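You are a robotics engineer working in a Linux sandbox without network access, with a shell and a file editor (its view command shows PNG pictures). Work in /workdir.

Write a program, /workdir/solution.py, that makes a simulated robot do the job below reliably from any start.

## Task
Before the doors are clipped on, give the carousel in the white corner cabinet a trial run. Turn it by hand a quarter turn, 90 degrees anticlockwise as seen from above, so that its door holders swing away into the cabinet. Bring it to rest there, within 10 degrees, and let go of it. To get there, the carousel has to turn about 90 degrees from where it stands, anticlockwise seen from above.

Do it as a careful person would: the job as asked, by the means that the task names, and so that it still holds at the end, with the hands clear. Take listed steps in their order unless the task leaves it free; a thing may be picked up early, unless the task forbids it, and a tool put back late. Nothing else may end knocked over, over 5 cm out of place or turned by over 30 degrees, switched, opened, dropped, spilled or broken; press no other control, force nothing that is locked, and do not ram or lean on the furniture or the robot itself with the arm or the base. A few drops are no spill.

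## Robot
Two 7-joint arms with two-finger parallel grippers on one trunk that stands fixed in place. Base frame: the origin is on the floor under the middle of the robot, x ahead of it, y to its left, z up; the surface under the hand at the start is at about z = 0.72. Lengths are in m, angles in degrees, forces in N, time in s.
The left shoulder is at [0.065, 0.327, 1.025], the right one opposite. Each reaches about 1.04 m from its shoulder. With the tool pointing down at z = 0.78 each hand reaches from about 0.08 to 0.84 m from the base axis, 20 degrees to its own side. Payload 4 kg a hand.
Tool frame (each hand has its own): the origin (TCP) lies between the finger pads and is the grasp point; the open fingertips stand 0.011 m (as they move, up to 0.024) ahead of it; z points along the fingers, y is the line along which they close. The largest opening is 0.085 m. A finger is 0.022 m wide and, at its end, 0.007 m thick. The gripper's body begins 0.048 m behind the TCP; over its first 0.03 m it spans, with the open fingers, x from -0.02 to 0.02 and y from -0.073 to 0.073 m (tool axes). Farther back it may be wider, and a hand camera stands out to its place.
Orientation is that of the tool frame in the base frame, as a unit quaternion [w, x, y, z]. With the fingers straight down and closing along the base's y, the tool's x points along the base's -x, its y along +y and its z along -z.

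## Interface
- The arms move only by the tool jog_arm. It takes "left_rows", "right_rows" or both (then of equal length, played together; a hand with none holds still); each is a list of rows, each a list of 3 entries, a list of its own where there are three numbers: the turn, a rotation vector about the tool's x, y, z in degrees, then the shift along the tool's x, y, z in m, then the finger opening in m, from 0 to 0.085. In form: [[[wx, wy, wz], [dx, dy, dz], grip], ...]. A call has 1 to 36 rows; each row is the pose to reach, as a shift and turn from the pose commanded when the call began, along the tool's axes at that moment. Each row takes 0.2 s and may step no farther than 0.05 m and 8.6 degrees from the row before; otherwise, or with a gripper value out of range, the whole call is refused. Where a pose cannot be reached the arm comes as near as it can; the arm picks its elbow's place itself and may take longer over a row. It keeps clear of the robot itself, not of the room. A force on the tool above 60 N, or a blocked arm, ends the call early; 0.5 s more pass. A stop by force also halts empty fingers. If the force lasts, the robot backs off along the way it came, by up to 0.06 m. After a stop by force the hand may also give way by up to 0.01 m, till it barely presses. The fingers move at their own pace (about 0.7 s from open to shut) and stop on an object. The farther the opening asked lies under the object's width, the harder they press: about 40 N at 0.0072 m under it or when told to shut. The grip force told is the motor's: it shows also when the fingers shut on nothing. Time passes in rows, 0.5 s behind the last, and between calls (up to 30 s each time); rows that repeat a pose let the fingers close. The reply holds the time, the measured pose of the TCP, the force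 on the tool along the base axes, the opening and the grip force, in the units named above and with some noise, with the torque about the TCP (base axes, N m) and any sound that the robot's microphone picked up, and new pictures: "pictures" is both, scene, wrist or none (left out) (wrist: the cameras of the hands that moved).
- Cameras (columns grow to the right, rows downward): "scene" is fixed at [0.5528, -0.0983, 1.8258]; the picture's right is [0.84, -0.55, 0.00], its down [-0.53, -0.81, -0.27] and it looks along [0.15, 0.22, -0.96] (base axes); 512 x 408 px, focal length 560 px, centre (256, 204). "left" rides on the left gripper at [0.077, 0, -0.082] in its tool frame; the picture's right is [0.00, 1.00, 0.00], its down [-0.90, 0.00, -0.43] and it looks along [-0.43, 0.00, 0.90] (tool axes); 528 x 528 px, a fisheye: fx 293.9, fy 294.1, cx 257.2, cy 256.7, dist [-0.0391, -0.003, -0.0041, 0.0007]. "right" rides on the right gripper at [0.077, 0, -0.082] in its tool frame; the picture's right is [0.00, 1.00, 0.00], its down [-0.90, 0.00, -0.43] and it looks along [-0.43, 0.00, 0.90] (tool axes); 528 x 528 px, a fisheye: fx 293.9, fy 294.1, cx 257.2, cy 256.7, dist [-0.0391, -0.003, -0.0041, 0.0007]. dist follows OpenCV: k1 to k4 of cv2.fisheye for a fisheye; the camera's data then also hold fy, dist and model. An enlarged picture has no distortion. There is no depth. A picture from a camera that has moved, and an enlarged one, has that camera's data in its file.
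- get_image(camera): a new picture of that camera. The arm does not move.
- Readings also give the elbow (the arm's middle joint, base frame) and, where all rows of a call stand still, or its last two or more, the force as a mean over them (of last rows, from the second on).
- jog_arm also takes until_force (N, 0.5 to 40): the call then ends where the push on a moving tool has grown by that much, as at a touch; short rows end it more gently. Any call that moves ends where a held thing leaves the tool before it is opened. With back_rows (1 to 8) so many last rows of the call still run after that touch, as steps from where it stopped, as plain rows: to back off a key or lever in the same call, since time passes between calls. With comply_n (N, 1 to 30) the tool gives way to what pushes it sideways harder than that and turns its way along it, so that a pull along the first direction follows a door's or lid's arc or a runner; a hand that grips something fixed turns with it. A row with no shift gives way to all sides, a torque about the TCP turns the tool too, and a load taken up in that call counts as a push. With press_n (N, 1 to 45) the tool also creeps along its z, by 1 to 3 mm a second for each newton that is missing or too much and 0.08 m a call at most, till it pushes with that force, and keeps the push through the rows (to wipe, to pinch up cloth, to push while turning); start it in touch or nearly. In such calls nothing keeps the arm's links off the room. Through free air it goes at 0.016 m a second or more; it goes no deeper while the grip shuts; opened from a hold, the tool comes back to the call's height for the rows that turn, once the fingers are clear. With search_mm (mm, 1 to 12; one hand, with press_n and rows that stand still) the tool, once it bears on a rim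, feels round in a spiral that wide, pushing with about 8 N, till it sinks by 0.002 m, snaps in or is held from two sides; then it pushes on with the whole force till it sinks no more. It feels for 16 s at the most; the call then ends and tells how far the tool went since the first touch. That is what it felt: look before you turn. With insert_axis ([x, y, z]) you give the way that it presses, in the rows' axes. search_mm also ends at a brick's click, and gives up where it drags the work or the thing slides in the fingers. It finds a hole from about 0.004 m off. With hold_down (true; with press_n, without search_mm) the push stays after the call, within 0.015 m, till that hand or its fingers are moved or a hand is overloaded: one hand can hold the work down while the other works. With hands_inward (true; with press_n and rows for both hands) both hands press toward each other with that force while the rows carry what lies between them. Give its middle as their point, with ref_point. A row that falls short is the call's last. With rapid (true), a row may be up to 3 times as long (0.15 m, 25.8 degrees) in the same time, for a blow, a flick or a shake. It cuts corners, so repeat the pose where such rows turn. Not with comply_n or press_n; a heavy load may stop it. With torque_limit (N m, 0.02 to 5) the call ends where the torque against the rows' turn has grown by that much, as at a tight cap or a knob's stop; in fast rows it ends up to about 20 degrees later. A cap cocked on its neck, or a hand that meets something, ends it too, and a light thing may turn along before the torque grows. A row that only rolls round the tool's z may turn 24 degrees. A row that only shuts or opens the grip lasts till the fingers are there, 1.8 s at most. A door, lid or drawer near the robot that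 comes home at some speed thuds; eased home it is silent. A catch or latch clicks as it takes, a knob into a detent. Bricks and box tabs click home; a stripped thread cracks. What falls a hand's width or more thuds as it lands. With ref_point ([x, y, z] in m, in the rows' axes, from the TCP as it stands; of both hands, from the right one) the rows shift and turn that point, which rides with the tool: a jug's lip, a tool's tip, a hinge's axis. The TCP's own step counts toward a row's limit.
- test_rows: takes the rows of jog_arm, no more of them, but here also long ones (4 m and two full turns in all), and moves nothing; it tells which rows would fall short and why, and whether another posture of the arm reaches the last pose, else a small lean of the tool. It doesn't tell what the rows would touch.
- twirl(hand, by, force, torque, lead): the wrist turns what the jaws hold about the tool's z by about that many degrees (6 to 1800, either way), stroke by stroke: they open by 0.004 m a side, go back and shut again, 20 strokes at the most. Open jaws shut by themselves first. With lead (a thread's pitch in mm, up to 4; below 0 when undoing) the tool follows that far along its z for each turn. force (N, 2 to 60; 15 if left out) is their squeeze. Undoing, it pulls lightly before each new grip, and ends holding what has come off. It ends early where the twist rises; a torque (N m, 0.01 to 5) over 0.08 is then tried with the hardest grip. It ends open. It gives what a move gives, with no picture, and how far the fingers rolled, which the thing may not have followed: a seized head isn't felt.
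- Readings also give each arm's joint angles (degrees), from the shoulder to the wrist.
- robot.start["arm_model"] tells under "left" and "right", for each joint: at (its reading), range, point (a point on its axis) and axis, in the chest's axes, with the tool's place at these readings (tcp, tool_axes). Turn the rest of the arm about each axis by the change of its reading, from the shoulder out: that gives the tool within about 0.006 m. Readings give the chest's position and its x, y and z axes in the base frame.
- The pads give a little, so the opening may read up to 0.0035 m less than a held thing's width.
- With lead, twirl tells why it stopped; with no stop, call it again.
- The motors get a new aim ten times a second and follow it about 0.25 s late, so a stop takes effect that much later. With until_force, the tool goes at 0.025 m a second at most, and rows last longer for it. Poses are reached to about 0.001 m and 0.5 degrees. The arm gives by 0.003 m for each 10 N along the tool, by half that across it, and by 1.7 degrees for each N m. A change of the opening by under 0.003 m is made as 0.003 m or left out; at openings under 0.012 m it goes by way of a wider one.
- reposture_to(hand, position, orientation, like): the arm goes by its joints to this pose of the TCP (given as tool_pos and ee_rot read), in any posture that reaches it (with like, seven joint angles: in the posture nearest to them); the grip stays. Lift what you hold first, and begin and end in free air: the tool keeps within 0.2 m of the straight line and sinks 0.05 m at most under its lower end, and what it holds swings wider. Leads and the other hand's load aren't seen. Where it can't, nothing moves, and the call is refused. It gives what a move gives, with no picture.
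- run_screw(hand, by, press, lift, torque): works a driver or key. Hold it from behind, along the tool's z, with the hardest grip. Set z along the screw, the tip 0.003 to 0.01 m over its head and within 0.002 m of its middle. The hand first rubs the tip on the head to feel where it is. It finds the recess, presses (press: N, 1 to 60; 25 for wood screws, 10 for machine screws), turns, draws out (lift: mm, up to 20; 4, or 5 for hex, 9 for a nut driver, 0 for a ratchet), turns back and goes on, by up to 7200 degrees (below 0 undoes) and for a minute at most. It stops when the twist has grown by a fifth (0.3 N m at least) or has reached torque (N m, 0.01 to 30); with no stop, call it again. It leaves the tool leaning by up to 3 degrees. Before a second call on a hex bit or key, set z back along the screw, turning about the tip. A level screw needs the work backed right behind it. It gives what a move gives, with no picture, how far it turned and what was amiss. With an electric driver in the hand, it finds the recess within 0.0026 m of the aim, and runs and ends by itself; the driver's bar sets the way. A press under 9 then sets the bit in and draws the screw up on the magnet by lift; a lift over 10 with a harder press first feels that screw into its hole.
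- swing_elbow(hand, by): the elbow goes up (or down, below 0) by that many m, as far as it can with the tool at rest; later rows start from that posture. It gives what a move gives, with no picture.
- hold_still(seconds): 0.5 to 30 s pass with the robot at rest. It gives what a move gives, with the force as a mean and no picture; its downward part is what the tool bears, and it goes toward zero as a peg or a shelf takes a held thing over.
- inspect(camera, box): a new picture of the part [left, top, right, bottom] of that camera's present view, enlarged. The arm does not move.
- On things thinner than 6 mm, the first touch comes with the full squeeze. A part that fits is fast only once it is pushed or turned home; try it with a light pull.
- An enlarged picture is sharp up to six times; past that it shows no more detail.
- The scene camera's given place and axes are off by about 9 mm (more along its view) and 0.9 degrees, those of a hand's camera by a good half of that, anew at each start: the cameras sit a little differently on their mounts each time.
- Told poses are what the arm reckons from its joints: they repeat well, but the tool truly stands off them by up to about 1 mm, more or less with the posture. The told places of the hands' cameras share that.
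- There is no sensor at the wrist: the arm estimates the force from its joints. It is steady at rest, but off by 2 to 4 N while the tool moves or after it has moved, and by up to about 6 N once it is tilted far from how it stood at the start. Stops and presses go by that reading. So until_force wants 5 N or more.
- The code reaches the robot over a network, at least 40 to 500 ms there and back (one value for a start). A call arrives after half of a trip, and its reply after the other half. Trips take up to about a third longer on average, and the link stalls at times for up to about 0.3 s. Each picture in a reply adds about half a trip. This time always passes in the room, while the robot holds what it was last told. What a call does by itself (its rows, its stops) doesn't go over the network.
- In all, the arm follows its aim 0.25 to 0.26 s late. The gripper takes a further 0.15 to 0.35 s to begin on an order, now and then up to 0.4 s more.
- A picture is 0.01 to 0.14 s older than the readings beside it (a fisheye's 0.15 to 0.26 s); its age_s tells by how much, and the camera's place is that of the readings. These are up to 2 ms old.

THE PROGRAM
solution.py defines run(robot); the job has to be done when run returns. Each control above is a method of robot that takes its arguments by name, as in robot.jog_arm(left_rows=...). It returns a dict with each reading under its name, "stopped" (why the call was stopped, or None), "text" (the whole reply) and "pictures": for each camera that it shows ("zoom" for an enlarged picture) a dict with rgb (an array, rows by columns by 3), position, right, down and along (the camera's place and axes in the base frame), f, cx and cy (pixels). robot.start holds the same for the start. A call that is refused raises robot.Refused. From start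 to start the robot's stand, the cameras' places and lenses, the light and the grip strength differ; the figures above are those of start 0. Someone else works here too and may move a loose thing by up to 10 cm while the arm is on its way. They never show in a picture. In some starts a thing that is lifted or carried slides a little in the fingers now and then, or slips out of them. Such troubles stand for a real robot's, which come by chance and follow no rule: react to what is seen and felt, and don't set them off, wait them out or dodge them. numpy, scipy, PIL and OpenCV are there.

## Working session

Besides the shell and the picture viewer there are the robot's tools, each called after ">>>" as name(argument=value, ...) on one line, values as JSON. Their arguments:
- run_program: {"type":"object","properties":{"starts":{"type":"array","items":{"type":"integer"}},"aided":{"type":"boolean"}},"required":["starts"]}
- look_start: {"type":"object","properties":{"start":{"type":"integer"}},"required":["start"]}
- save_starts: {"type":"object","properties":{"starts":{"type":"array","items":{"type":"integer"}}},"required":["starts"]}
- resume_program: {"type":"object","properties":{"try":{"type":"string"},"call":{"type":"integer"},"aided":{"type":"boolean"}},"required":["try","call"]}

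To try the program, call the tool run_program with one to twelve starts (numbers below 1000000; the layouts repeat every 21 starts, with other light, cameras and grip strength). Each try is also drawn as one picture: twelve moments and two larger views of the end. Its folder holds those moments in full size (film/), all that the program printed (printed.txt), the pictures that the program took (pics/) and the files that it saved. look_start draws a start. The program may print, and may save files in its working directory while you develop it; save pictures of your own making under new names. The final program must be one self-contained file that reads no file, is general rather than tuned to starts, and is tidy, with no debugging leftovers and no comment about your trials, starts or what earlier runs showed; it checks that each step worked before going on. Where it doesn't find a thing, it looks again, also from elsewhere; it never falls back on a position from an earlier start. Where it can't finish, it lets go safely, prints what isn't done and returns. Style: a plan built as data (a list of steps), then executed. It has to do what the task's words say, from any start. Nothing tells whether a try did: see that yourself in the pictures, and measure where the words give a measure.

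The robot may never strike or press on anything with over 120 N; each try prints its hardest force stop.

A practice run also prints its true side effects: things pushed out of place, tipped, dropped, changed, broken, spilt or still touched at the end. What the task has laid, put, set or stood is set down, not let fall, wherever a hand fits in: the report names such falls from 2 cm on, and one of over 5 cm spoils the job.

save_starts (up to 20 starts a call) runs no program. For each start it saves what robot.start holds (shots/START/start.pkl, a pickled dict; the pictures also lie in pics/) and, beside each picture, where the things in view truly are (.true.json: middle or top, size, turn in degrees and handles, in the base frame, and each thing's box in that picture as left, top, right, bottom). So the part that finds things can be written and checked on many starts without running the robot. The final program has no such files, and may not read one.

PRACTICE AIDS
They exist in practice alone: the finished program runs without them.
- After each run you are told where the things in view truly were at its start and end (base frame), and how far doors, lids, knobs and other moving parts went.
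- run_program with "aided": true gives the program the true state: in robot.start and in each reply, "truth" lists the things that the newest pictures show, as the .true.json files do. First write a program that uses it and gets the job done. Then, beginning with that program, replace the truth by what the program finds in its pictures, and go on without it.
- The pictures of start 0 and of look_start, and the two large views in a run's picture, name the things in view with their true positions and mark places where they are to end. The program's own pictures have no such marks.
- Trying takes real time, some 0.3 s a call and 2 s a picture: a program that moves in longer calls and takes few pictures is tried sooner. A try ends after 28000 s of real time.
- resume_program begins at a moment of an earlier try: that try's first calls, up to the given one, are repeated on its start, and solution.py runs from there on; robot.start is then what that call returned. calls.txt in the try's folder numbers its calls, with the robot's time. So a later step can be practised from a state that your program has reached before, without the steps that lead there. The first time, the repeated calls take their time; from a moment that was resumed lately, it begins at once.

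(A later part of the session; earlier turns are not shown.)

View /workdir/pics/o.png

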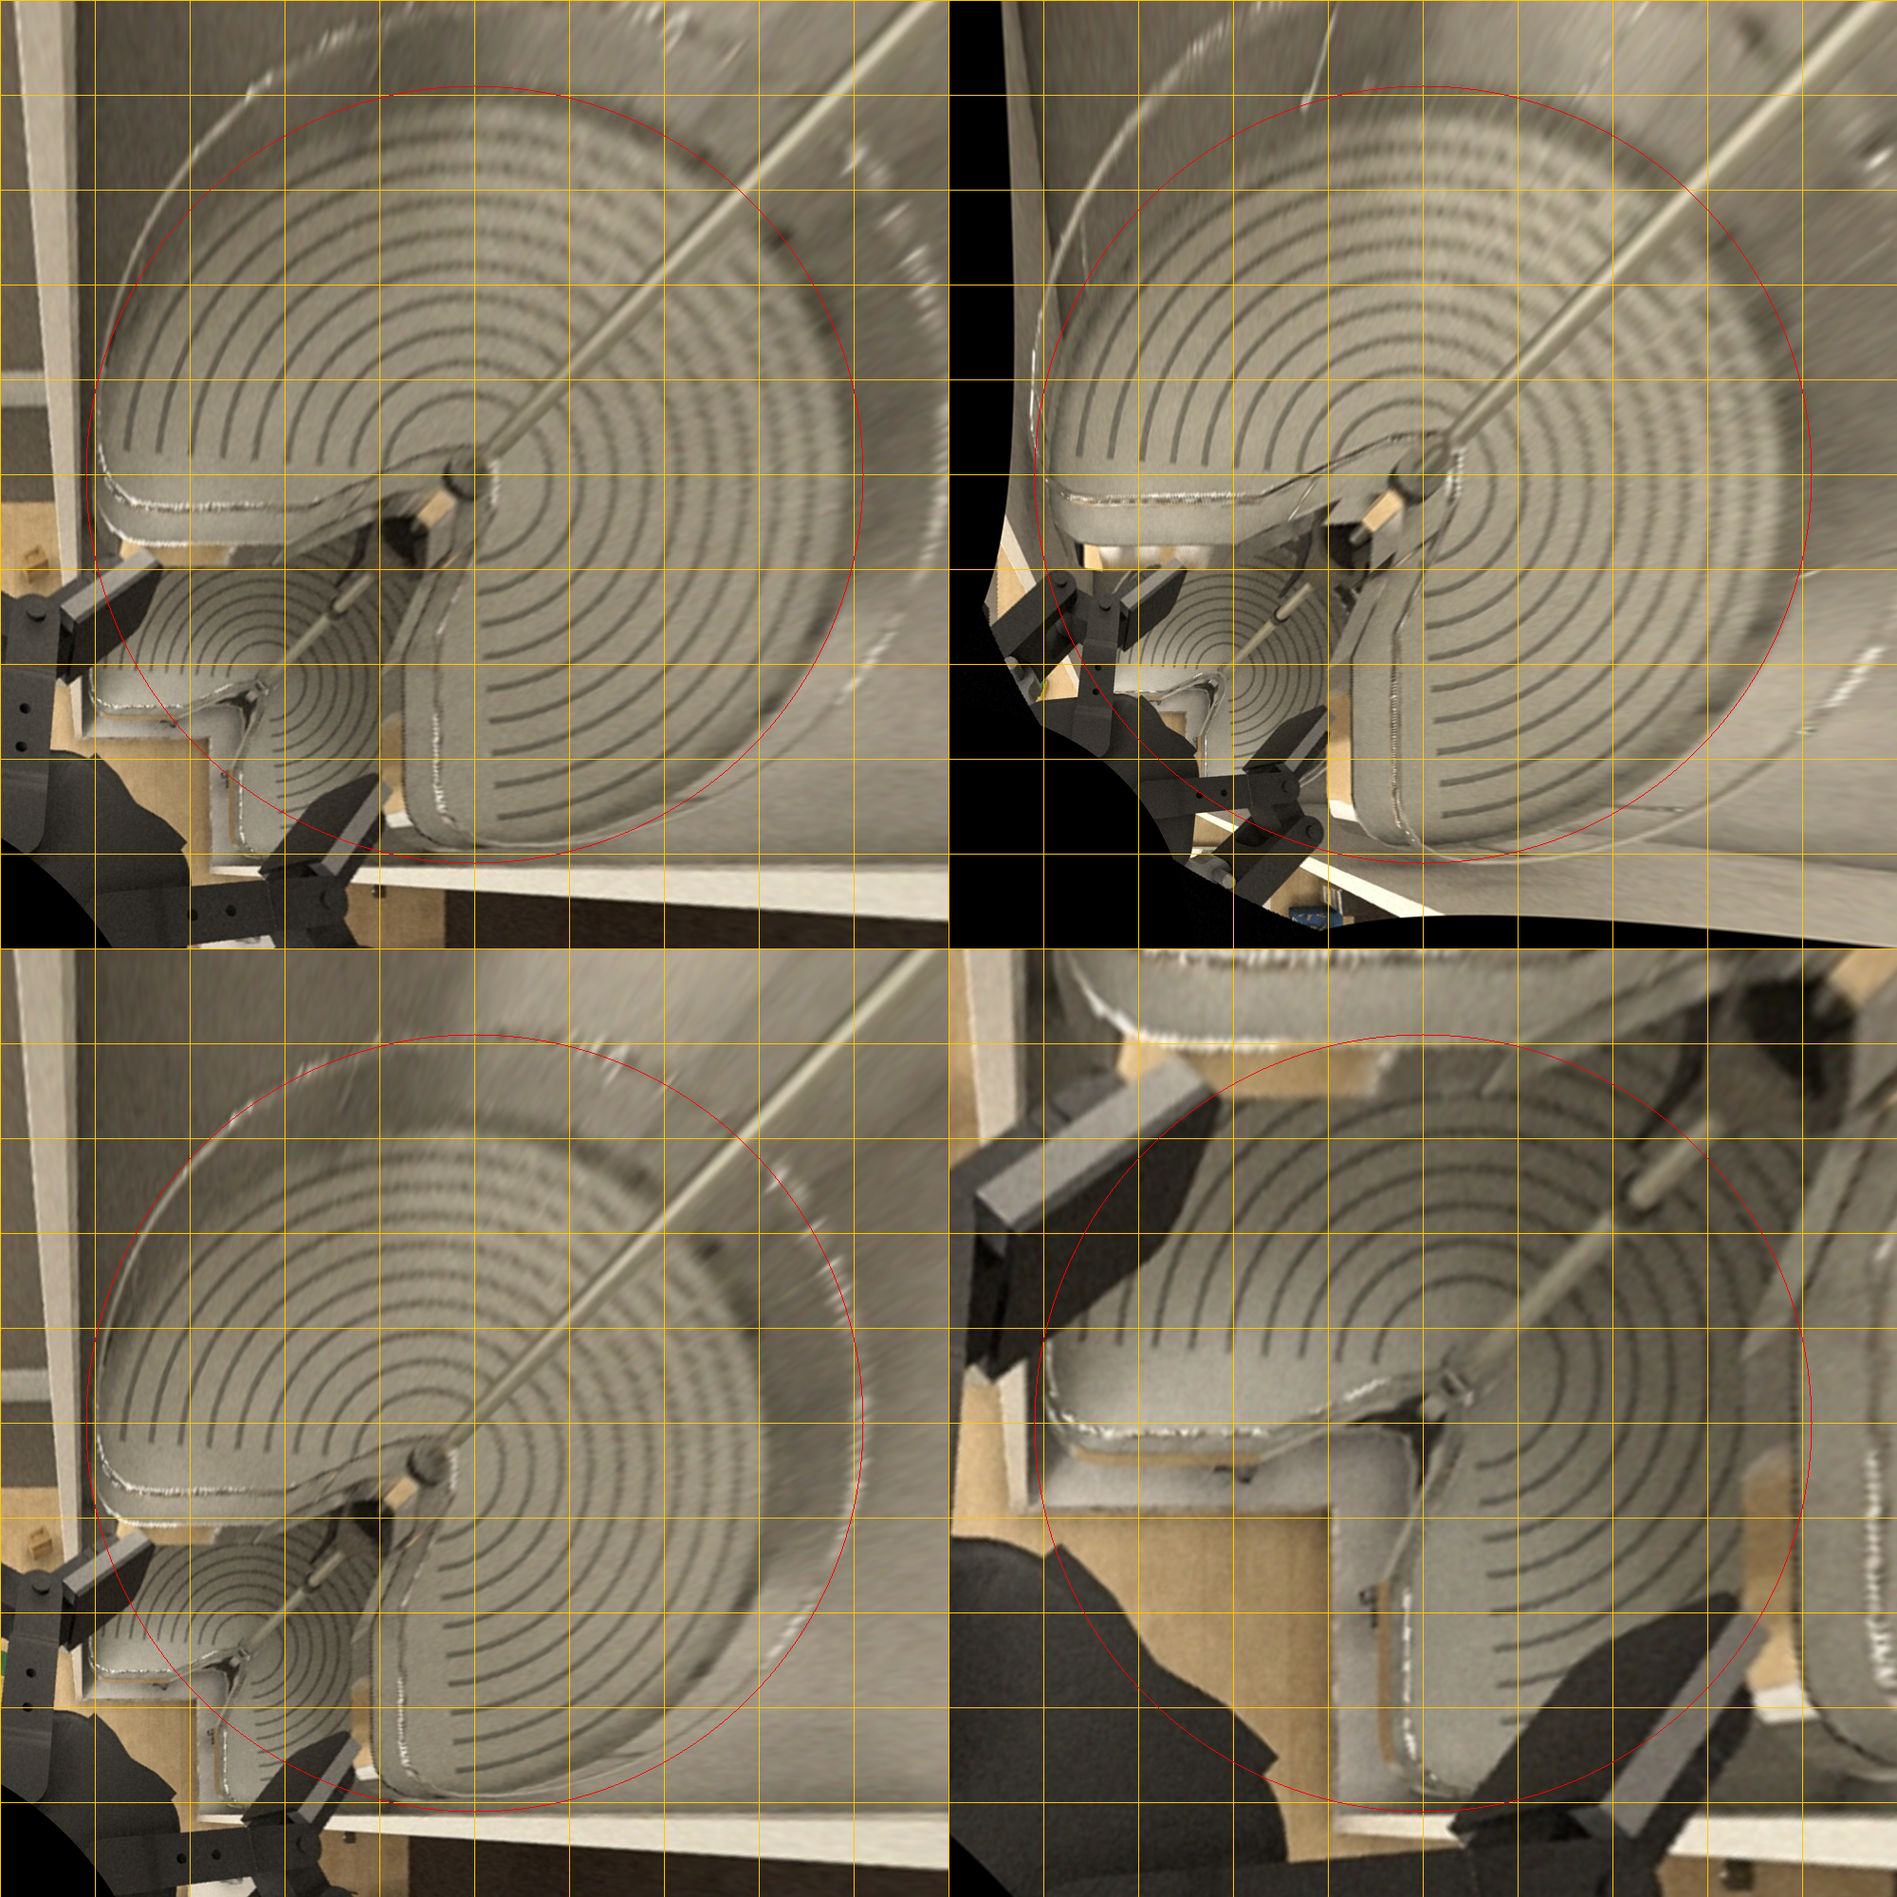

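```bash
cd /workdir; cat > solution.py <<'E'
import numpy as np, pickle
from scipy.spatial.transform import Rotation as Rot

def pose(r):
    w,x,y,z=r['right_ee_rot']
    return np.array(r['right_tool_pos']),Rot.from_quat([x,y,z,w])
def aim(az,pitch,roll=0):
    a,p=np.radians([az,pitch])
    z=np.array([np.cos(a)*np.cos(p),np.sin(a)*np.cos(p),-np.sin(p)])
    y=np.array([np.sin(a),-np.cos(a),0])
    return Rot.from_matrix(np.c_[np.cross(y,z),y,z])*Rot.from_euler('z',roll,degrees=True)
def rows_to(r,p,R,grip,step=0.03):
    p0,R0=pose(r)
    rv=(R0.inv()*R).as_rotvec(degrees=True); d=R0.inv().apply(np.array(p)-p0)
    n=int(max(2,np.ceil(np.linalg.norm(rv)/7),np.ceil(np.linalg.norm(d)/step)))
    return [[(rv*k/n).tolist(),(d*k/n).tolist(),grip] for k in list(range(1,n+1))+[n,n]]
Z=lambda a:Rot.from_euler('z',a,degrees=True)
def run(robot):
    r=robot.start
    car=lambda r:[t for t in r['truth'] if t['name']=='carousel'][0]
    piv=np.array(car(r)['pivot']); piv[2]=0
    out=[]
    def rep(tag):
        print(tag,r['clock'],'ang',car(r)['now'],r['stopped'],'p',r['right_tool_pos'],'F',r['right_force'],'M',r['right_moment'],'w',r['right_grip_width'],r['right_finger_force'],'q',r['right_joint angles'],{k:v for k,v in r.items() if not k.startswith(('left','right','chest')) and k not in('text','truth','pictures','clock','stopped')})
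    def pic(tag):
        g=robot.get_image(camera='right'); out.append((tag,g,r))
    def go(p,R,step=0.03,**k):
        nonlocal r
        r=robot.jog_arm(right_rows=rows_to(r,p,R,0.085,step),**k); rep('go')
    def grip(w,**k):
        nonlocal r
        r=robot.jog_arm(right_rows=[[[0,0,0],[0,0,0],w]]*4,**k); rep('grip')
    def hold(s):
        nonlocal r
        r=robot.hold_still(seconds=s); rep('hold')
    def arc(a,n):
        nonlocal r
        p0,R0=pose(r); rows=[]
        for k in list(range(1,n+1))+[n,n]:
            T=Z(a*(1-np.cos(np.pi*k/n))/2)
            rows.append([(R0.inv()*T*R0).as_rotvec(degrees=True).tolist(),R0.inv().apply(piv+T.apply(p0-piv)-p0).tolist(),0.0])
        r=robot.jog_arm(right_rows=rows); rep('arc')
    def back(d):
        p0,R0=pose(r); go(p0+R0.apply([0,0,-d]),R0,0.015)
    p0,R0=pose(r)
    go([0.42,-0.25,1.2],R0*Z(120))
    go(piv+[-0.37,-0.37,1.45],aim(45,15)); pic('v')
    go(piv+[-0.37,-0.37,1.47],aim(45,35,90)); pic('v')
    zg=1.212
    R=aim(60,0,90); g=piv+[-0.30,-0.072,zg]
    go(g+R.apply([0,0,-0.09]),R); pic('pre')
    go(g,R,0.01,until_force=8); pic('at')
    grip(0.0,comply_n=5); pic('grip')
    for i in range(5): arc(5,6)
    pic('turned')
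    grip(0.085); hold(1); back(0.08); hold(2); hold(3)
    go(piv+[-0.37,-0.37,1.45],aim(45,15)); pic('v')
    pickle.dump(out,open('views.pkl','wb'))
E
```

```text
(no output)
```

>>> run_program(starts=[33], aided=true)

```text
start 33: the program ran to its end; ended at 51 s after 24 calls; force stops 0; side effects: none; picture: runs/005_start33/film.png
truly, at the start (base frame, m): carousel middle [1.01, 0.263, 0.882], turned to 0.0 degrees (shut 0.0, open 360.0); screwdriver forward button middle [0.554, -0.07, 0.763], slid to -0.0 (shut 0.0, open 0.003); screwdriver reverse button middle [0.557, -0.092, 0.763], slid to -0.0 (shut 0.0, open 0.003); screwdriver bit holder middle [0.547, -0.02, 0.741], turned to 0.0 degrees (shut 0.0, open 360.0); cordless screwdriver middle [0.56, -0.114, 0.741], turned 8.0 degrees; screwdriver battery middle [0.571, -0.19, 0.741], turned 8.0 degrees; sponge middle [0.35, 0.24, 0.736]
truly, at the end (base frame, m): carousel middle [0.999, 0.27, 0.882], turned to 24.4 degrees (shut 0.0, open 360.0); upper left door holder middle [0.811, 0.126, 1.541], turned to 18.0 degrees (shut 0.0, open 19.0); sponge middle [0.35, 0.24, 0.736]
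truly, parts that move: carousel turns from 0 (shut) to 360 (open) degrees: 0 at the start, -0.1 to 24.4 on the way, 24.4 at the end; screwdriver forward button slides from 0 (shut) to 3 (open) mm: -0 at the start, -0 to -0 on the way, -0 at the end; screwdriver reverse button slides from 0 (shut) to 3 (open) mm: -0 at the start, -0 to -0 on the way, -0 at the end; screwdriver bit holder turns from 0 (shut) to 360 (open) degrees: 0 at the start, 0 to 0 on the way, 0 at the end; upper right door holder turns from 0 (shut) to 19 (open) degrees: -0 at the start, -0 to -0 on the way, -0 at the end; upper left door holder turns from 0 (shut) to 19 (open) degrees: -0 at the start, -0 to 18 on the way, 18 at the end; tray clamp lever turns from 0 (shut) to 70 (open) degrees: 0 at the start, 0 to 0 on the way, 0 at the end; upper carousel tray slides from 0 (shut) to 120 (open) mm: -0 at the start, -0 to -0 on the way, -0 at the end
] w 0.0851 0.1 q [16.9, 8.3, 5.8, 69.1, -0.8, 102.5, 48.8] {}
go 8.0 ang 0.0 None p [0.6209, -0.1315, 1.4496] F [-1.6, 1.0, -2.1] M [-0.51, -0.31, -0.14] w 0.0851 0.0 q [3.5, 6.3, 6.7, 67.5, -59.6, 56.7, 58.6] {}
go 11.9 ang 0.0 None p [0.6195, -0.1289, 1.4696] F [0.2, 1.6, -1.1] M [-0.69, 0.08, -0.03] w 0.0851 0.1 q [6.1, 24.7, 14.1, 15.6, -44.5, 93.5, -63.3] {}
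go 15.8 ang 0.0 None p [0.6455, 0.0896, 1.2118] F [-1.3, 1.2, -1.8] M [-0.35, 0.01, -0.18] w 0.0851 0.0 q [19.5, 28.4, 0.2, 97.1, -124.2, 51.7, 47.6] {}
go 20.8 ang 0.0 None p [0.6894, 0.1684, 1.2137] F [0.0, 1.9, 0.4] M [-0.71, 0.07, -0.08] w 0.0851 0.1 q [25.1, 36.7, -1.0, 81.6, -124.2, 43.1, 43.8] {}
grip 22.9 ang -0.1 None p [0.6887, 0.1682, 1.2151] F [-0.3, 1.1, 3.5] M [-0.89, -0.47, -0.38] w 0.0577 39.6 q [25.0, 36.5, -1.1, 81.3, -123.5, 42.8, 43.1] {}
arc 25.3 ang 4.3 None p [0.6952, 0.1451, 1.2151] F [-0.7, 5.2, 6.8] M [-1.47, 1.01, 0.15] w 0.0577 38.8 q [20.0, 38.3, -1.1, 77.5, -112.3, 49.8, 34.1] {}
arc 27.5 ang 9.2 None p [0.704, 0.1201, 1.2151] F [-0.3, 7.0, 4.6] M [-1.45, 1.05, 0.03] w 0.057 39.3 q [15.9, 40.9, -0.4, 72.4, -104.7, 57.3, 27.4] {}
arc 29.7 ang 14.7 None p [0.7166, 0.093, 1.2151] F [0.2, 2.2, 6.7] M [-1.96, 0.75, 0.43] w 0.057 39.3 q [12.0, 44.9, 0.3, 64.5, -98.7, 65.3, 21.0] {}
arc 31.9 ang 19.6 None p [0.7301, 0.07, 1.2151] F [-1.2, 1.0, 2.9] M [0.36, -0.97, -0.31] w 0.057 39.6 q [8.9, 50.0, 0.7, 54.1, -94.3, 72.8, 14.5] {}
arc 34.1 ang 24.4 None p [0.7453, 0.0489, 1.2153] F [1.0, 4.0, 5.5] M [-0.41, -0.17, -0.12] w 0.0577 38.4 q [6.3, 57.1, 1.0, 39.2, -91.3, 80.1, 6.3] {}
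grip 36.9 ang 24.4 None p [0.7454, 0.0487, 1.2155] F [0.3, 0.2, -0.1] M [-0.56, 0.18, 0.13] w 0.0851 0.1 q [6.2, 57.2, 0.8, 39.1, -91.1, 80.1, 6.2] {}
hold 38.5 ang 24.4 None p [0.7455, 0.0487, 1.2153] F [0.3, 0.2, -0.1] M [-0.55, 0.17, 0.12] w 0.0851 0.0 q [6.2, 57.2, 0.8, 39.1, -91.1, 80.1, 6.2] {}
go 40.7 ang 24.4 None p [0.7409, -0.0326, 1.2114] F [0.3, 1.9, -1.1] M [-0.49, 0.1, 0.13] w 0.0851 0.1 q [-1.2, 55.7, -0.4, 43.4, -90.1, 86.7, 9.2] {}
hold 43.3 ang 24.4 None p [0.7409, -0.0324, 1.2114] F [0.3, 2.0, -1.2] M [-0.47, 0.1, 0.13] w 0.0851 0.0 q [-1.2, 55.7, -0.4, 43.4, -90.1, 86.7, 9.2] {}
hold 46.9 ang 24.4 None p [0.7409, -0.0324, 1.2114] F [0.2, 2.0, -1.2] M [-0.49, 0.1, 0.13] w 0.0851 0.1 q [-1.2, 55.7, -0.4, 43.4, -90.1, 86.7, 9.2] {}
go 50.7 ang 24.4 None p [0.6189, -0.1304, 1.4501] F [-0.4, 1.8, -1.8] M [-0.44, -0.02, -0.16] w 0.0851 0.1 q [8.0, 5.9, 11.8, 68.3, -60.8, 56.8, 59.4] {}
```

```bash
cd /workdir; cat > mos.py <<'E'
import pickle,cv2,numpy as np,sys
v=pickle.load(open(sys.argv[1]+'/views.pkl','rb'))
a=[]
for t,g,r in v:
    im=g['pictures']['right']['rgb'][:,:,::-1].copy(); cv2.putText(im,t,(5,25),0,0.8,(0,0,255),2); a.append(im)
while len(a)%4: a.append(np.zeros_like(a[0]))
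cv2.imwrite('pics/v.png',np.vstack([np.hstack(a[i:i+4]) for i in range(0,len(a),4)]))
E
python3 mos.py runs/005_start33
```

```text
(no output)
```

View /workdir/pics/v.png

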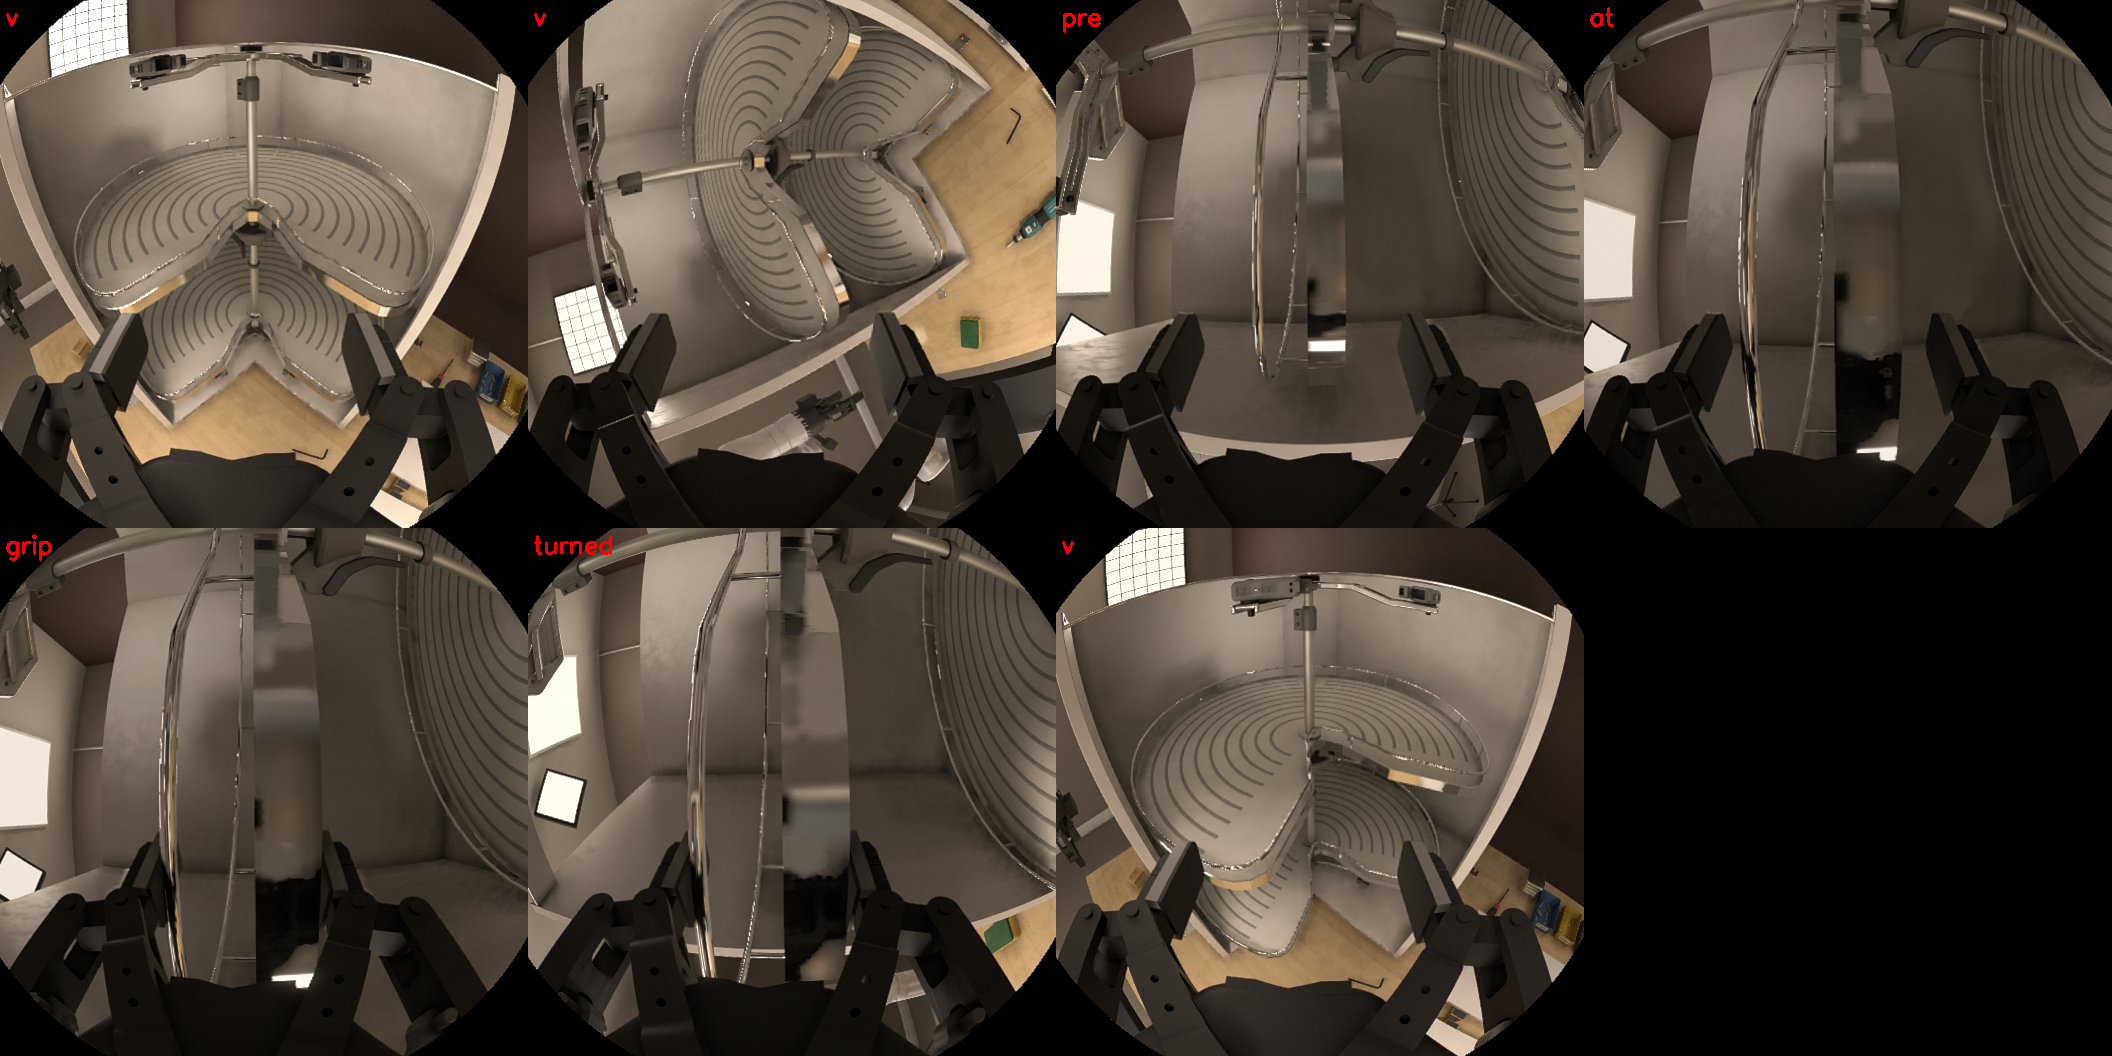

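View /workdir/runs/005_start33/film.png

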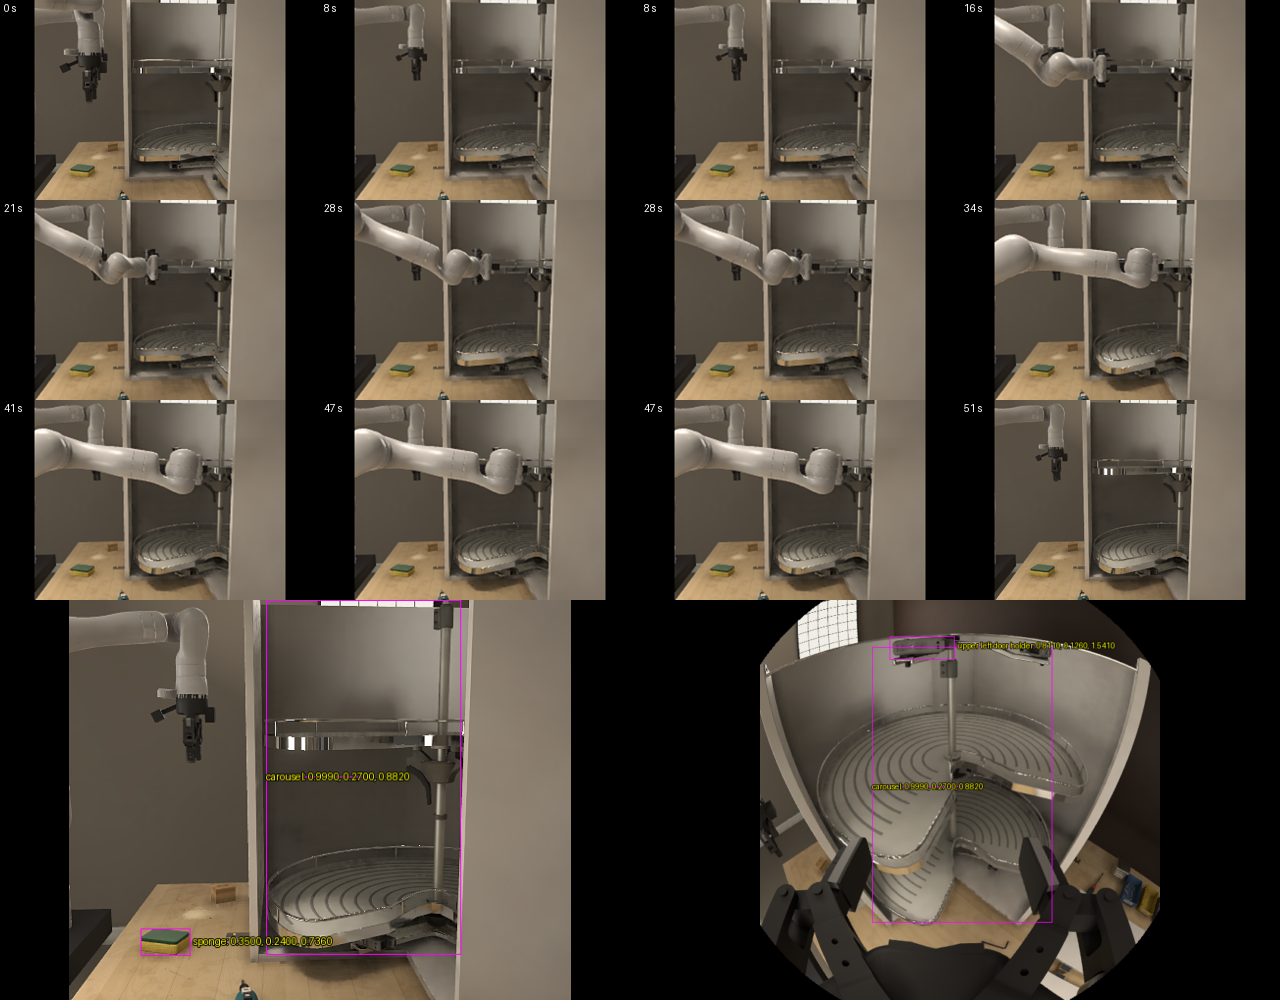

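```bash
cd /workdir; python3 - <<'E'
s=open('solution.py').read()
i=s.index("    p0,R0=pose(r)\n    go([0.42")
s=s[:i]+'''    def pol(a,rad,z): return piv+[rad*np.cos(np.radians(a)),rad*np.sin(np.radians(a)),z]
    def look(tag):
        go(pol(225,0.52,1.44),aim(45,15)); pic(tag)
    def stroke(g,R,a):
        go(g+R.apply([0,0,-0.07]),R)
        go(g,R,0.01,until_force=8)
        grip(0.0,comply_n=5)
        arc(a,24)
        grip(0.085); back(0.07)
        look('after')
    p0,R0=pose(r)
    go([0.40,-0.26,1.2],R0*Z(120))
    go([0.48,-0.26,1.42],aim(45,15)); pic('first')
    go(pol(213,0.54,1.42),aim(33,15)); pic('s1')
    go(pol(235,0.54,1.42),aim(60,10,90)); pic('s2')
    look('s3')
    zg=1.215
    stroke(piv+[-0.30,-0.072,zg],aim(58,0,90),24)
    for i in range(2): stroke(pol(206,0.392,zg),aim(36,0,90),33)
    hold(3)
    pickle.dump(out,open('views.pkl','wb'))
'''
open('solution.py','w').write(s)
E
```

```text
(no output)
```

>>> run_program(starts=[4,8,21], aided=true)

```text
start 4: the program ran to its end; ended at 93 s after 34 calls; force stops 0; side effects: none; picture: runs/006_start4/film.png
truly, at the start (base frame, m): carousel middle [1.01, 0.263, 0.882], turned to 0.0 degrees (shut 0.0, open 360.0); screwdriver forward button middle [0.554, -0.07, 0.763], slid to -0.0 (shut 0.0, open 0.003); screwdriver reverse button middle [0.557, -0.092, 0.763], slid to -0.0 (shut 0.0, open 0.003); screwdriver bit holder middle [0.547, -0.02, 0.741], turned to 0.0 degrees (shut 0.0, open 360.0); cordless screwdriver middle [0.56, -0.114, 0.741], turned 8.0 degrees; screwdriver battery middle [0.571, -0.19, 0.741], turned 8.0 degrees; sponge middle [0.35, 0.24, 0.736]
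truly, at the end (base frame, m): carousel middle [0.967, 0.261, 0.882], turned to 89.0 degrees (shut 0.0, open 360.0); upper left door holder middle [1.016, 0.029, 1.541], turned to 18.0 degrees (shut 0.0, open 19.0); sponge middle [0.35, 0.24, 0.736]
truly, parts that move: carousel turns from 0 (shut) to 360 (open) degrees: 0 at the start, -0.1 to 89 on the way, 89 at the end; screwdriver forward button slides from 0 (shut) to 3 (open) mm: -0 at the start, -0 to -0 on the way, -0 at the end; screwdriver reverse button slides from 0 (shut) to 3 (open) mm: -0 at the start, -0 to -0 on the way, -0 at the end; screwdriver bit holder turns from 0 (shut) to 360 (open) degrees: 0 at the start, 0 to 0 on the way, 0 at the end; upper left door holder turns from 0 (shut) to 19 (open) degrees: -0 at the start, -0 to 18 on the way, 18 at the end; upper right door holder turns from 0 (shut) to 19 (open) degrees: -0 at the start, -0 to 18 on the way, 18 at the end; tray clamp lever turns from 0 (shut) to 70 (open) degrees: 0 at the start, 0 to 0 on the way, 0 at the end; upper carousel tray slides from 0 (shut) to 120 (open) mm: -0 at the start, -0 to -0 on the way, -0 at the end
0.0 q [-7.3, 52.6, -20.3, 52.3, -77.3, 73.2, 13.4] {}
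go 41.8 ang 23.9 None p [0.6218, -0.1279, 1.4391] F [3.4, -1.7, 0.4] M [0.06, 0.06, 0.41] w 0.0851 0.0 q [-12.7, 6.8, -13.0, 69.5, -57.4, 53.3, 58.9] {}
go 46.1 ang 23.9 None p [0.5824, 0.0259, 1.2147] F [2.3, -1.8, 0.8] M [0.07, -0.14, 0.39] w 0.0851 0.2 q [32.9, 13.4, 0.3, 120.8, -175.4, 44.1, 87.0] {}
go 49.9 ang 23.9 None p [0.6373, 0.0685, 1.2149] F [0.8, -2.0, 1.2] M [-0.13, 0.01, 0.21] w 0.0851 0.0 q [34.2, 21.2, 0.9, 109.1, -176.2, 40.6, 86.8] {}
grip 51.9 ang 23.9 None p [0.6375, 0.0687, 1.216] F [3.1, -2.0, 6.7] M [-0.94, 1.38, 0.47] w 0.0573 31.8 q [33.6, 20.8, 0.5, 108.6, -174.8, 38.9, 85.8] {}
arc 57.7 ang 56.4 None p [0.7841, -0.0942, 1.2159] F [0.6, -0.4, 7.9] M [-0.52, 0.34, 0.57] w 0.0573 31.2 q [-5.8, 49.1, -1.5, 55.8, -92.1, 75.1, 15.2] {}
grip 60.2 ang 56.3 None p [0.7843, -0.0941, 1.216] F [2.5, -2.2, 0.3] M [0.06, -0.18, 0.4] w 0.0851 0.1 q [-5.9, 49.1, -1.6, 55.8, -92.0, 75.0, 15.2] {}
go 62.2 ang 56.3 None p [0.762, -0.1612, 1.2148] F [2.9, -2.1, 1.2] M [0.0, -0.17, 0.42] w 0.0851 0.1 q [-12.6, 46.6, -2.2, 62.0, -91.7, 80.2, 19.1] {}
go 65.7 ang 56.3 None p [0.6223, -0.1283, 1.4404] F [3.7, -0.8, 1.7] M [-0.12, 0.16, 0.35] w 0.0851 0.0 q [1.1, 6.1, 3.2, 69.7, -59.9, 54.7, 60.1] {}
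go 69.7 ang 56.3 None p [0.5801, 0.0278, 1.2151] F [1.8, -2.4, 1.1] M [-0.1, 0.07, 0.37] w 0.0851 0.0 q [33.0, 13.2, 0.3, 120.9, -175.0, 44.1, 85.9] {}
go 73.5 ang 56.3 None p [0.6379, 0.0682, 1.2144] F [0.7, -2.4, 0.6] M [0.1, -0.17, 0.29] w 0.0851 0.0 q [34.0, 21.2, 1.1, 109.0, -175.0, 40.5, 85.8] {}
grip 75.5 ang 56.2 None p [0.6373, 0.068, 1.2158] F [3.4, -1.3, 2.7] M [-0.41, 0.59, 0.13] w 0.0577 32.8 q [34.4, 20.9, 1.3, 108.8, -175.6, 39.6, 86.2] {}
arc 81.3 ang 89.0 None p [0.7863, -0.0956, 1.2157] F [1.2, 1.9, 4.9] M [-0.37, 0.13, 0.84] w 0.0577 31.3 q [-5.7, 49.2, -1.1, 55.7, -92.5, 75.0, 15.1] {}
grip 83.7 ang 89.0 None p [0.7861, -0.0955, 1.2158] F [2.6, -2.2, 0.5] M [0.03, -0.08, 0.53] w 0.0851 0.1 q [-5.8, 49.1, -1.2, 55.8, -92.4, 74.9, 15.2] {}
go 85.7 ang 89.0 None p [0.7631, -0.1617, 1.216] F [3.2, -1.4, 1.9] M [-0.03, -0.11, 0.59] w 0.0851 0.1 q [-12.3, 46.4, -1.6, 61.9, -91.8, 80.1, 18.9] {}
go 89.3 ang 89.0 None p [0.6216, -0.1294, 1.4404] F [2.8, -1.7, 0.6] M [0.05, 0.02, 0.42] w 0.0851 0.1 q [1.0, 6.1, 3.6, 69.9, -60.9, 55.2, 60.7] {}
hold 93.0 ang 89.0 None p [0.6218, -0.1294, 1.4401] F [2.8, -1.7, 0.6] M [0.05, 0.01, 0.41] w 0.0851 0.0 q [1.0, 6.2, 3.6, 69.9, -60.9, 55.2, 60.7] {}

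start 8: the program ran to its end; ended at 95 s after 34 calls; force stops 0; side effects: none; picture: runs/006_start8/film.png
truly, at the start (base frame, m): carousel middle [1.01, 0.213, 0.882], turned to 0.0 degrees (shut 0.0, open 360.0); sponge middle [0.35, 0.19, 0.736]
truly, at the end (base frame, m): carousel middle [0.967, 0.21, 0.882], turned to 89.5 degrees (shut 0.0, open 360.0); upper left door holder middle [1.017, -0.021, 1.541], turned to 18.0 degrees (shut 0.0, open 19.0); sponge middle [0.35, 0.19, 0.736]
truly, parts that move: carousel turns from 0 (shut) to 360 (open) degrees: 0 at the start, -0.1 to 89.5 on the way, 89.5 at the end; upper left door holder turns from 0 (shut) to 19 (open) degrees: -0 at the start, -0 to 18 on the way, 18 at the end; upper right door holder turns from 0 (shut) to 19 (open) degrees: -0 at the start, -0 to 18 on the way, 18 at the end; tray clamp lever turns from 0 (shut) to 70 (open) degrees: 0 at the start, 0 to 0 on the way, 0 at the end; upper carousel tray slides from 0 (shut) to 120 (open) mm: -0 at the start, -0 to -0 on the way, -0 at the end
0 q [-3.6, 51.1, 1.1, 52.6, -91.6, 86.6, 13.8] {}
go 42.9 ang 24.1 None p [0.622, -0.1785, 1.4395] F [3.1, -0.9, 3.4] M [-0.1, 0.26, 0.64] w 0.0853 0.1 q [1.4, 6.7, 13.7, 69.4, -66.6, 63.3, 65.6] {}
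go 47.0 ang 24.1 None p [0.5813, -0.022, 1.2159] F [2.5, 1.6, 2.9] M [-0.03, 0.18, 0.19] w 0.0853 0.1 q [22.2, 10.5, -3.0, 124.4, -164.9, 45.7, 79.7] {}
go 50.8 ang 24.1 None p [0.6379, 0.0175, 1.2146] F [3.1, -0.2, 1.7] M [0.01, 0.14, 0.42] w 0.0853 0.1 q [24.7, 18.4, -2.6, 113.3, -166.8, 42.1, 80.8] {}
grip 52.9 ang 23.9 None p [0.6372, 0.0183, 1.2165] F [3.8, 3.1, 3.7] M [0.11, 0.08, 0.27] w 0.0575 39.4 q [24.9, 18.1, -2.6, 113.1, -166.9, 41.5, 81.0] {}
arc 58.8 ang 56.6 None p [0.7853, -0.1451, 1.2161] F [0.6, 3.5, 9.7] M [-0.72, 0.04, 0.9] w 0.0573 38.8 q [-10.2, 50.0, -1.1, 54.0, -91.0, 79.2, 14.0] {}
grip 61.1 ang 56.6 None p [0.7857, -0.145, 1.2165] F [2.1, 1.2, 2.8] M [-0.18, -0.16, 0.3] w 0.0853 0.0 q [-10.2, 50.0, -1.2, 53.9, -91.0, 79.0, 14.0] {}
go 63.1 ang 56.6 None p [0.762, -0.2123, 1.2153] F [1.1, 0.7, 1.3] M [-0.17, -0.23, 0.43] w 0.0853 0.1 q [-16.9, 48.0, -1.6, 58.6, -90.1, 84.4, 16.6] {}
go 66.8 ang 56.6 None p [0.6208, -0.1776, 1.4392] F [3.2, 1.2, 2.1] M [-0.19, 0.01, 0.33] w 0.0853 0.0 q [-7.1, 6.5, 3.3, 69.8, -65.2, 61.6, 65.4] {}
go 70.9 ang 56.6 None p [0.5809, -0.0234, 1.2144] F [3.3, 1.1, 1.9] M [-0.13, -0.05, 0.32] w 0.0853 0.0 q [14.3, 11.0, -12.1, 124.4, -166.3, 45.5, 82.7] {}
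go 74.8 ang 56.6 None p [0.638, 0.018, 1.2162] F [2.2, 1.3, 1.4] M [0.1, 0.04, 0.17] w 0.0853 0.0 q [18.2, 18.8, -11.2, 112.9, -169.3, 41.2, 85.6] {}
grip 76.9 ang 56.6 None p [0.638, 0.0179, 1.2166] F [4.2, 1.9, 5.3] M [-0.47, 0.68, 0.45] w 0.0573 39.2 q [18.1, 18.5, -11.3, 112.6, -169.1, 40.3, 85.4] {}
arc 82.7 ang 89.5 None p [0.788, -0.1455, 1.2162] F [-0.2, 1.0, 6.7] M [-0.79, 0.5, 0.89] w 0.0573 38.1 q [-13.6, 51.1, -9.9, 52.5, -84.8, 75.8, 13.4] {}
grip 85.6 ang 89.5 None p [0.788, -0.1456, 1.2163] F [1.7, 1.3, 3.4] M [-0.27, -0.17, 0.61] w 0.0853 0.1 q [-13.7, 51.1, -9.9, 52.5, -84.7, 75.8, 13.4] {}
go 87.7 ang 89.5 None p [0.7641, -0.2108, 1.216] F [2.3, 2.9, 3.2] M [-0.26, -0.09, 0.25] w 0.0853 0.0 q [-20.5, 49.0, -10.4, 57.6, -84.4, 80.6, 16.6] {}
go 91.4 ang 89.5 None p [0.6224, -0.1779, 1.4399] F [2.8, 0.6, 3.1] M [-0.24, 0.2, 0.35] w 0.0853 0.1 q [-15.2, 7.2, -6.5, 68.8, -63.0, 60.8, 64.1] {}
hold 95.2 ang 89.5 None p [0.6225, -0.1779, 1.4398] F [2.8, 0.6, 3.2] M [-0.25, 0.2, 0.37] w 0.0853 0.0 q [-15.2, 7.3, -6.5, 68.8, -63.0, 60.8, 64.1] {}

start 21: the program ran to its end; ended at 98 s after 34 calls; force stops 0; side effects: none; picture: runs/006_start21/film.png
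truly, at the start (base frame, m): carousel middle [1.01, 0.163, 0.882], turned to 0.0 degrees (shut 0.0, open 360.0); sponge middle [0.35, 0.14, 0.736]
truly, at the end (base frame, m): carousel middle [0.967, 0.161, 0.882], turned to 89.3 degrees (shut 0.0, open 360.0); sponge middle [0.35, 0.14, 0.736]; upper left door holder middle [1.017, -0.071, 1.541], turned to 18.0 degrees (shut 0.0, open 19.0)
truly, parts that move: carousel turns from 0 (shut) to 360 (open) degrees: 0 at the start, 0 to 89.3 on the way, 89.3 at the end; upper left door holder turns from 0 (shut) to 19 (open) degrees: -0 at the start, -0 to 18 on the way, 18 at the end; upper right door holder turns from 0 (shut) to 19 (open) degrees: -0 at the start, -0 to 18 on the way, 18 at the end; tray clamp lever turns from 0 (shut) to 70 (open) degrees: 0 at the start, 0 to 0 on the way, 0 at the end; upper carousel tray slides from 0 (shut) to 120 (open) mm: -0 at the start, -0 to -0 on the way, -0 at the end
.8, -97.2, 94.6, 12.3] {}
go 43.6 ang 23.9 None p [0.6222, -0.2283, 1.4394] F [-0.8, -0.7, 0.3] M [0.0, -0.02, -0.11] w 0.0852 0.1 q [0.2, 8.4, 22.3, 67.7, -71.8, 71.6, 69.0] {}
go 48.0 ang 23.9 None p [0.5808, -0.0717, 1.2156] F [-3.6, -0.8, 0.0] M [-0.03, 0.0, -0.16] w 0.0852 0.2 q [19.3, 8.5, 4.5, 127.5, -151.5, 49.9, 69.6] {}
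go 52.0 ang 23.9 None p [0.6373, -0.032, 1.2148] F [-0.4, -0.7, -0.4] M [0.1, -0.07, 0.07] w 0.0852 0.1 q [26.1, 16.1, 8.2, 117.2, -155.4, 46.8, 70.4] {}
grip 54.1 ang 24.0 None p [0.6375, -0.032, 1.215] F [2.1, 0.8, -0.7] M [0.21, -0.02, 0.09] w 0.0576 30.8 q [26.1, 15.8, 8.1, 116.9, -155.0, 45.8, 69.9] {}
arc 60.1 ang 56.7 None p [0.7862, -0.1949, 1.2159] F [-2.8, 0.6, 3.8] M [-0.55, 0.58, 0.48] w 0.0572 29.3 q [-10.2, 52.0, 10.5, 50.0, -97.9, 88.2, 11.5] {}
grip 62.4 ang 56.7 None p [0.7874, -0.1963, 1.2159] F [-2.1, 0.3, 0.2] M [0.18, 0.08, -0.26] w 0.0852 0.0 q [-10.3, 51.5, 10.1, 52.0, -98.8, 87.5, 13.4] {}
go 64.6 ang 56.7 None p [0.7626, -0.2618, 1.2155] F [-1.4, -0.8, 0.6] M [-0.03, 0.08, -0.27] w 0.0852 0.1 q [-16.6, 50.7, 9.8, 53.5, -97.0, 93.6, 14.3] {}
go 68.3 ang 56.7 None p [0.6221, -0.2274, 1.4411] F [0.0, 0.8, -0.1] M [0.06, 0.08, -0.01] w 0.0852 0.1 q [-1.7, 8.4, 19.7, 67.1, -70.8, 71.2, 68.0] {}
go 72.7 ang 56.7 None p [0.5803, -0.0719, 1.2151] F [-3.0, 0.5, 0.4] M [0.14, 0.07, -0.28] w 0.0852 0.2 q [17.3, 8.4, 2.2, 127.5, -151.9, 49.6, 70.4] {}
go 76.6 ang 56.7 None p [0.6375, -0.0319, 1.2142] F [-2.7, -0.1, -0.1] M [0.11, -0.06, -0.08] w 0.0852 0.0 q [23.0, 16.1, 4.7, 116.9, -155.2, 46.1, 70.7] {}
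grip 78.8 ang 56.7 None p [0.6377, -0.0323, 1.2153] F [-2.2, -0.7, 3.0] M [-0.17, -0.11, -0.33] w 0.0576 30.0 q [22.9, 15.9, 4.7, 116.7, -154.7, 45.7, 70.4] {}
arc 84.8 ang 89.3 None p [0.786, -0.1952, 1.216] F [-2.6, 1.1, 5.8] M [-0.45, 0.44, 0.32] w 0.0576 29.5 q [-11.4, 52.1, 7.5, 49.5, -95.7, 87.3, 11.3] {}
grip 87.9 ang 89.3 None p [0.7857, -0.195, 1.2161] F [-1.1, -0.9, 0.8] M [-0.07, 0.13, -0.19] w 0.0852 0.2 q [-11.4, 52.0, 7.4, 49.8, -95.6, 87.2, 11.5] {}
go 90.1 ang 89.3 None p [0.7635, -0.2623, 1.2151] F [-1.2, 0.4, -0.4] M [0.23, -0.06, -0.03] w 0.0852 0.0 q [-17.8, 51.0, 6.9, 52.4, -94.5, 92.4, 13.4] {}
go 93.8 ang 89.3 None p [0.6221, -0.2287, 1.4408] F [-0.2, 0.5, 1.5] M [-0.21, 0.0, -0.09] w 0.0852 0.1 q [-5.1, 8.4, 15.8, 67.1, -70.4, 70.8, 67.9] {}
hold 97.9 ang 89.3 None p [0.6223, -0.2288, 1.4405] F [-0.2, 0.6, 1.6] M [-0.21, 0.01, -0.1] w 0.0852 0.0 q [-5.1, 8.5, 15.8, 67.1, -70.4, 70.8, 67.9] {}
```

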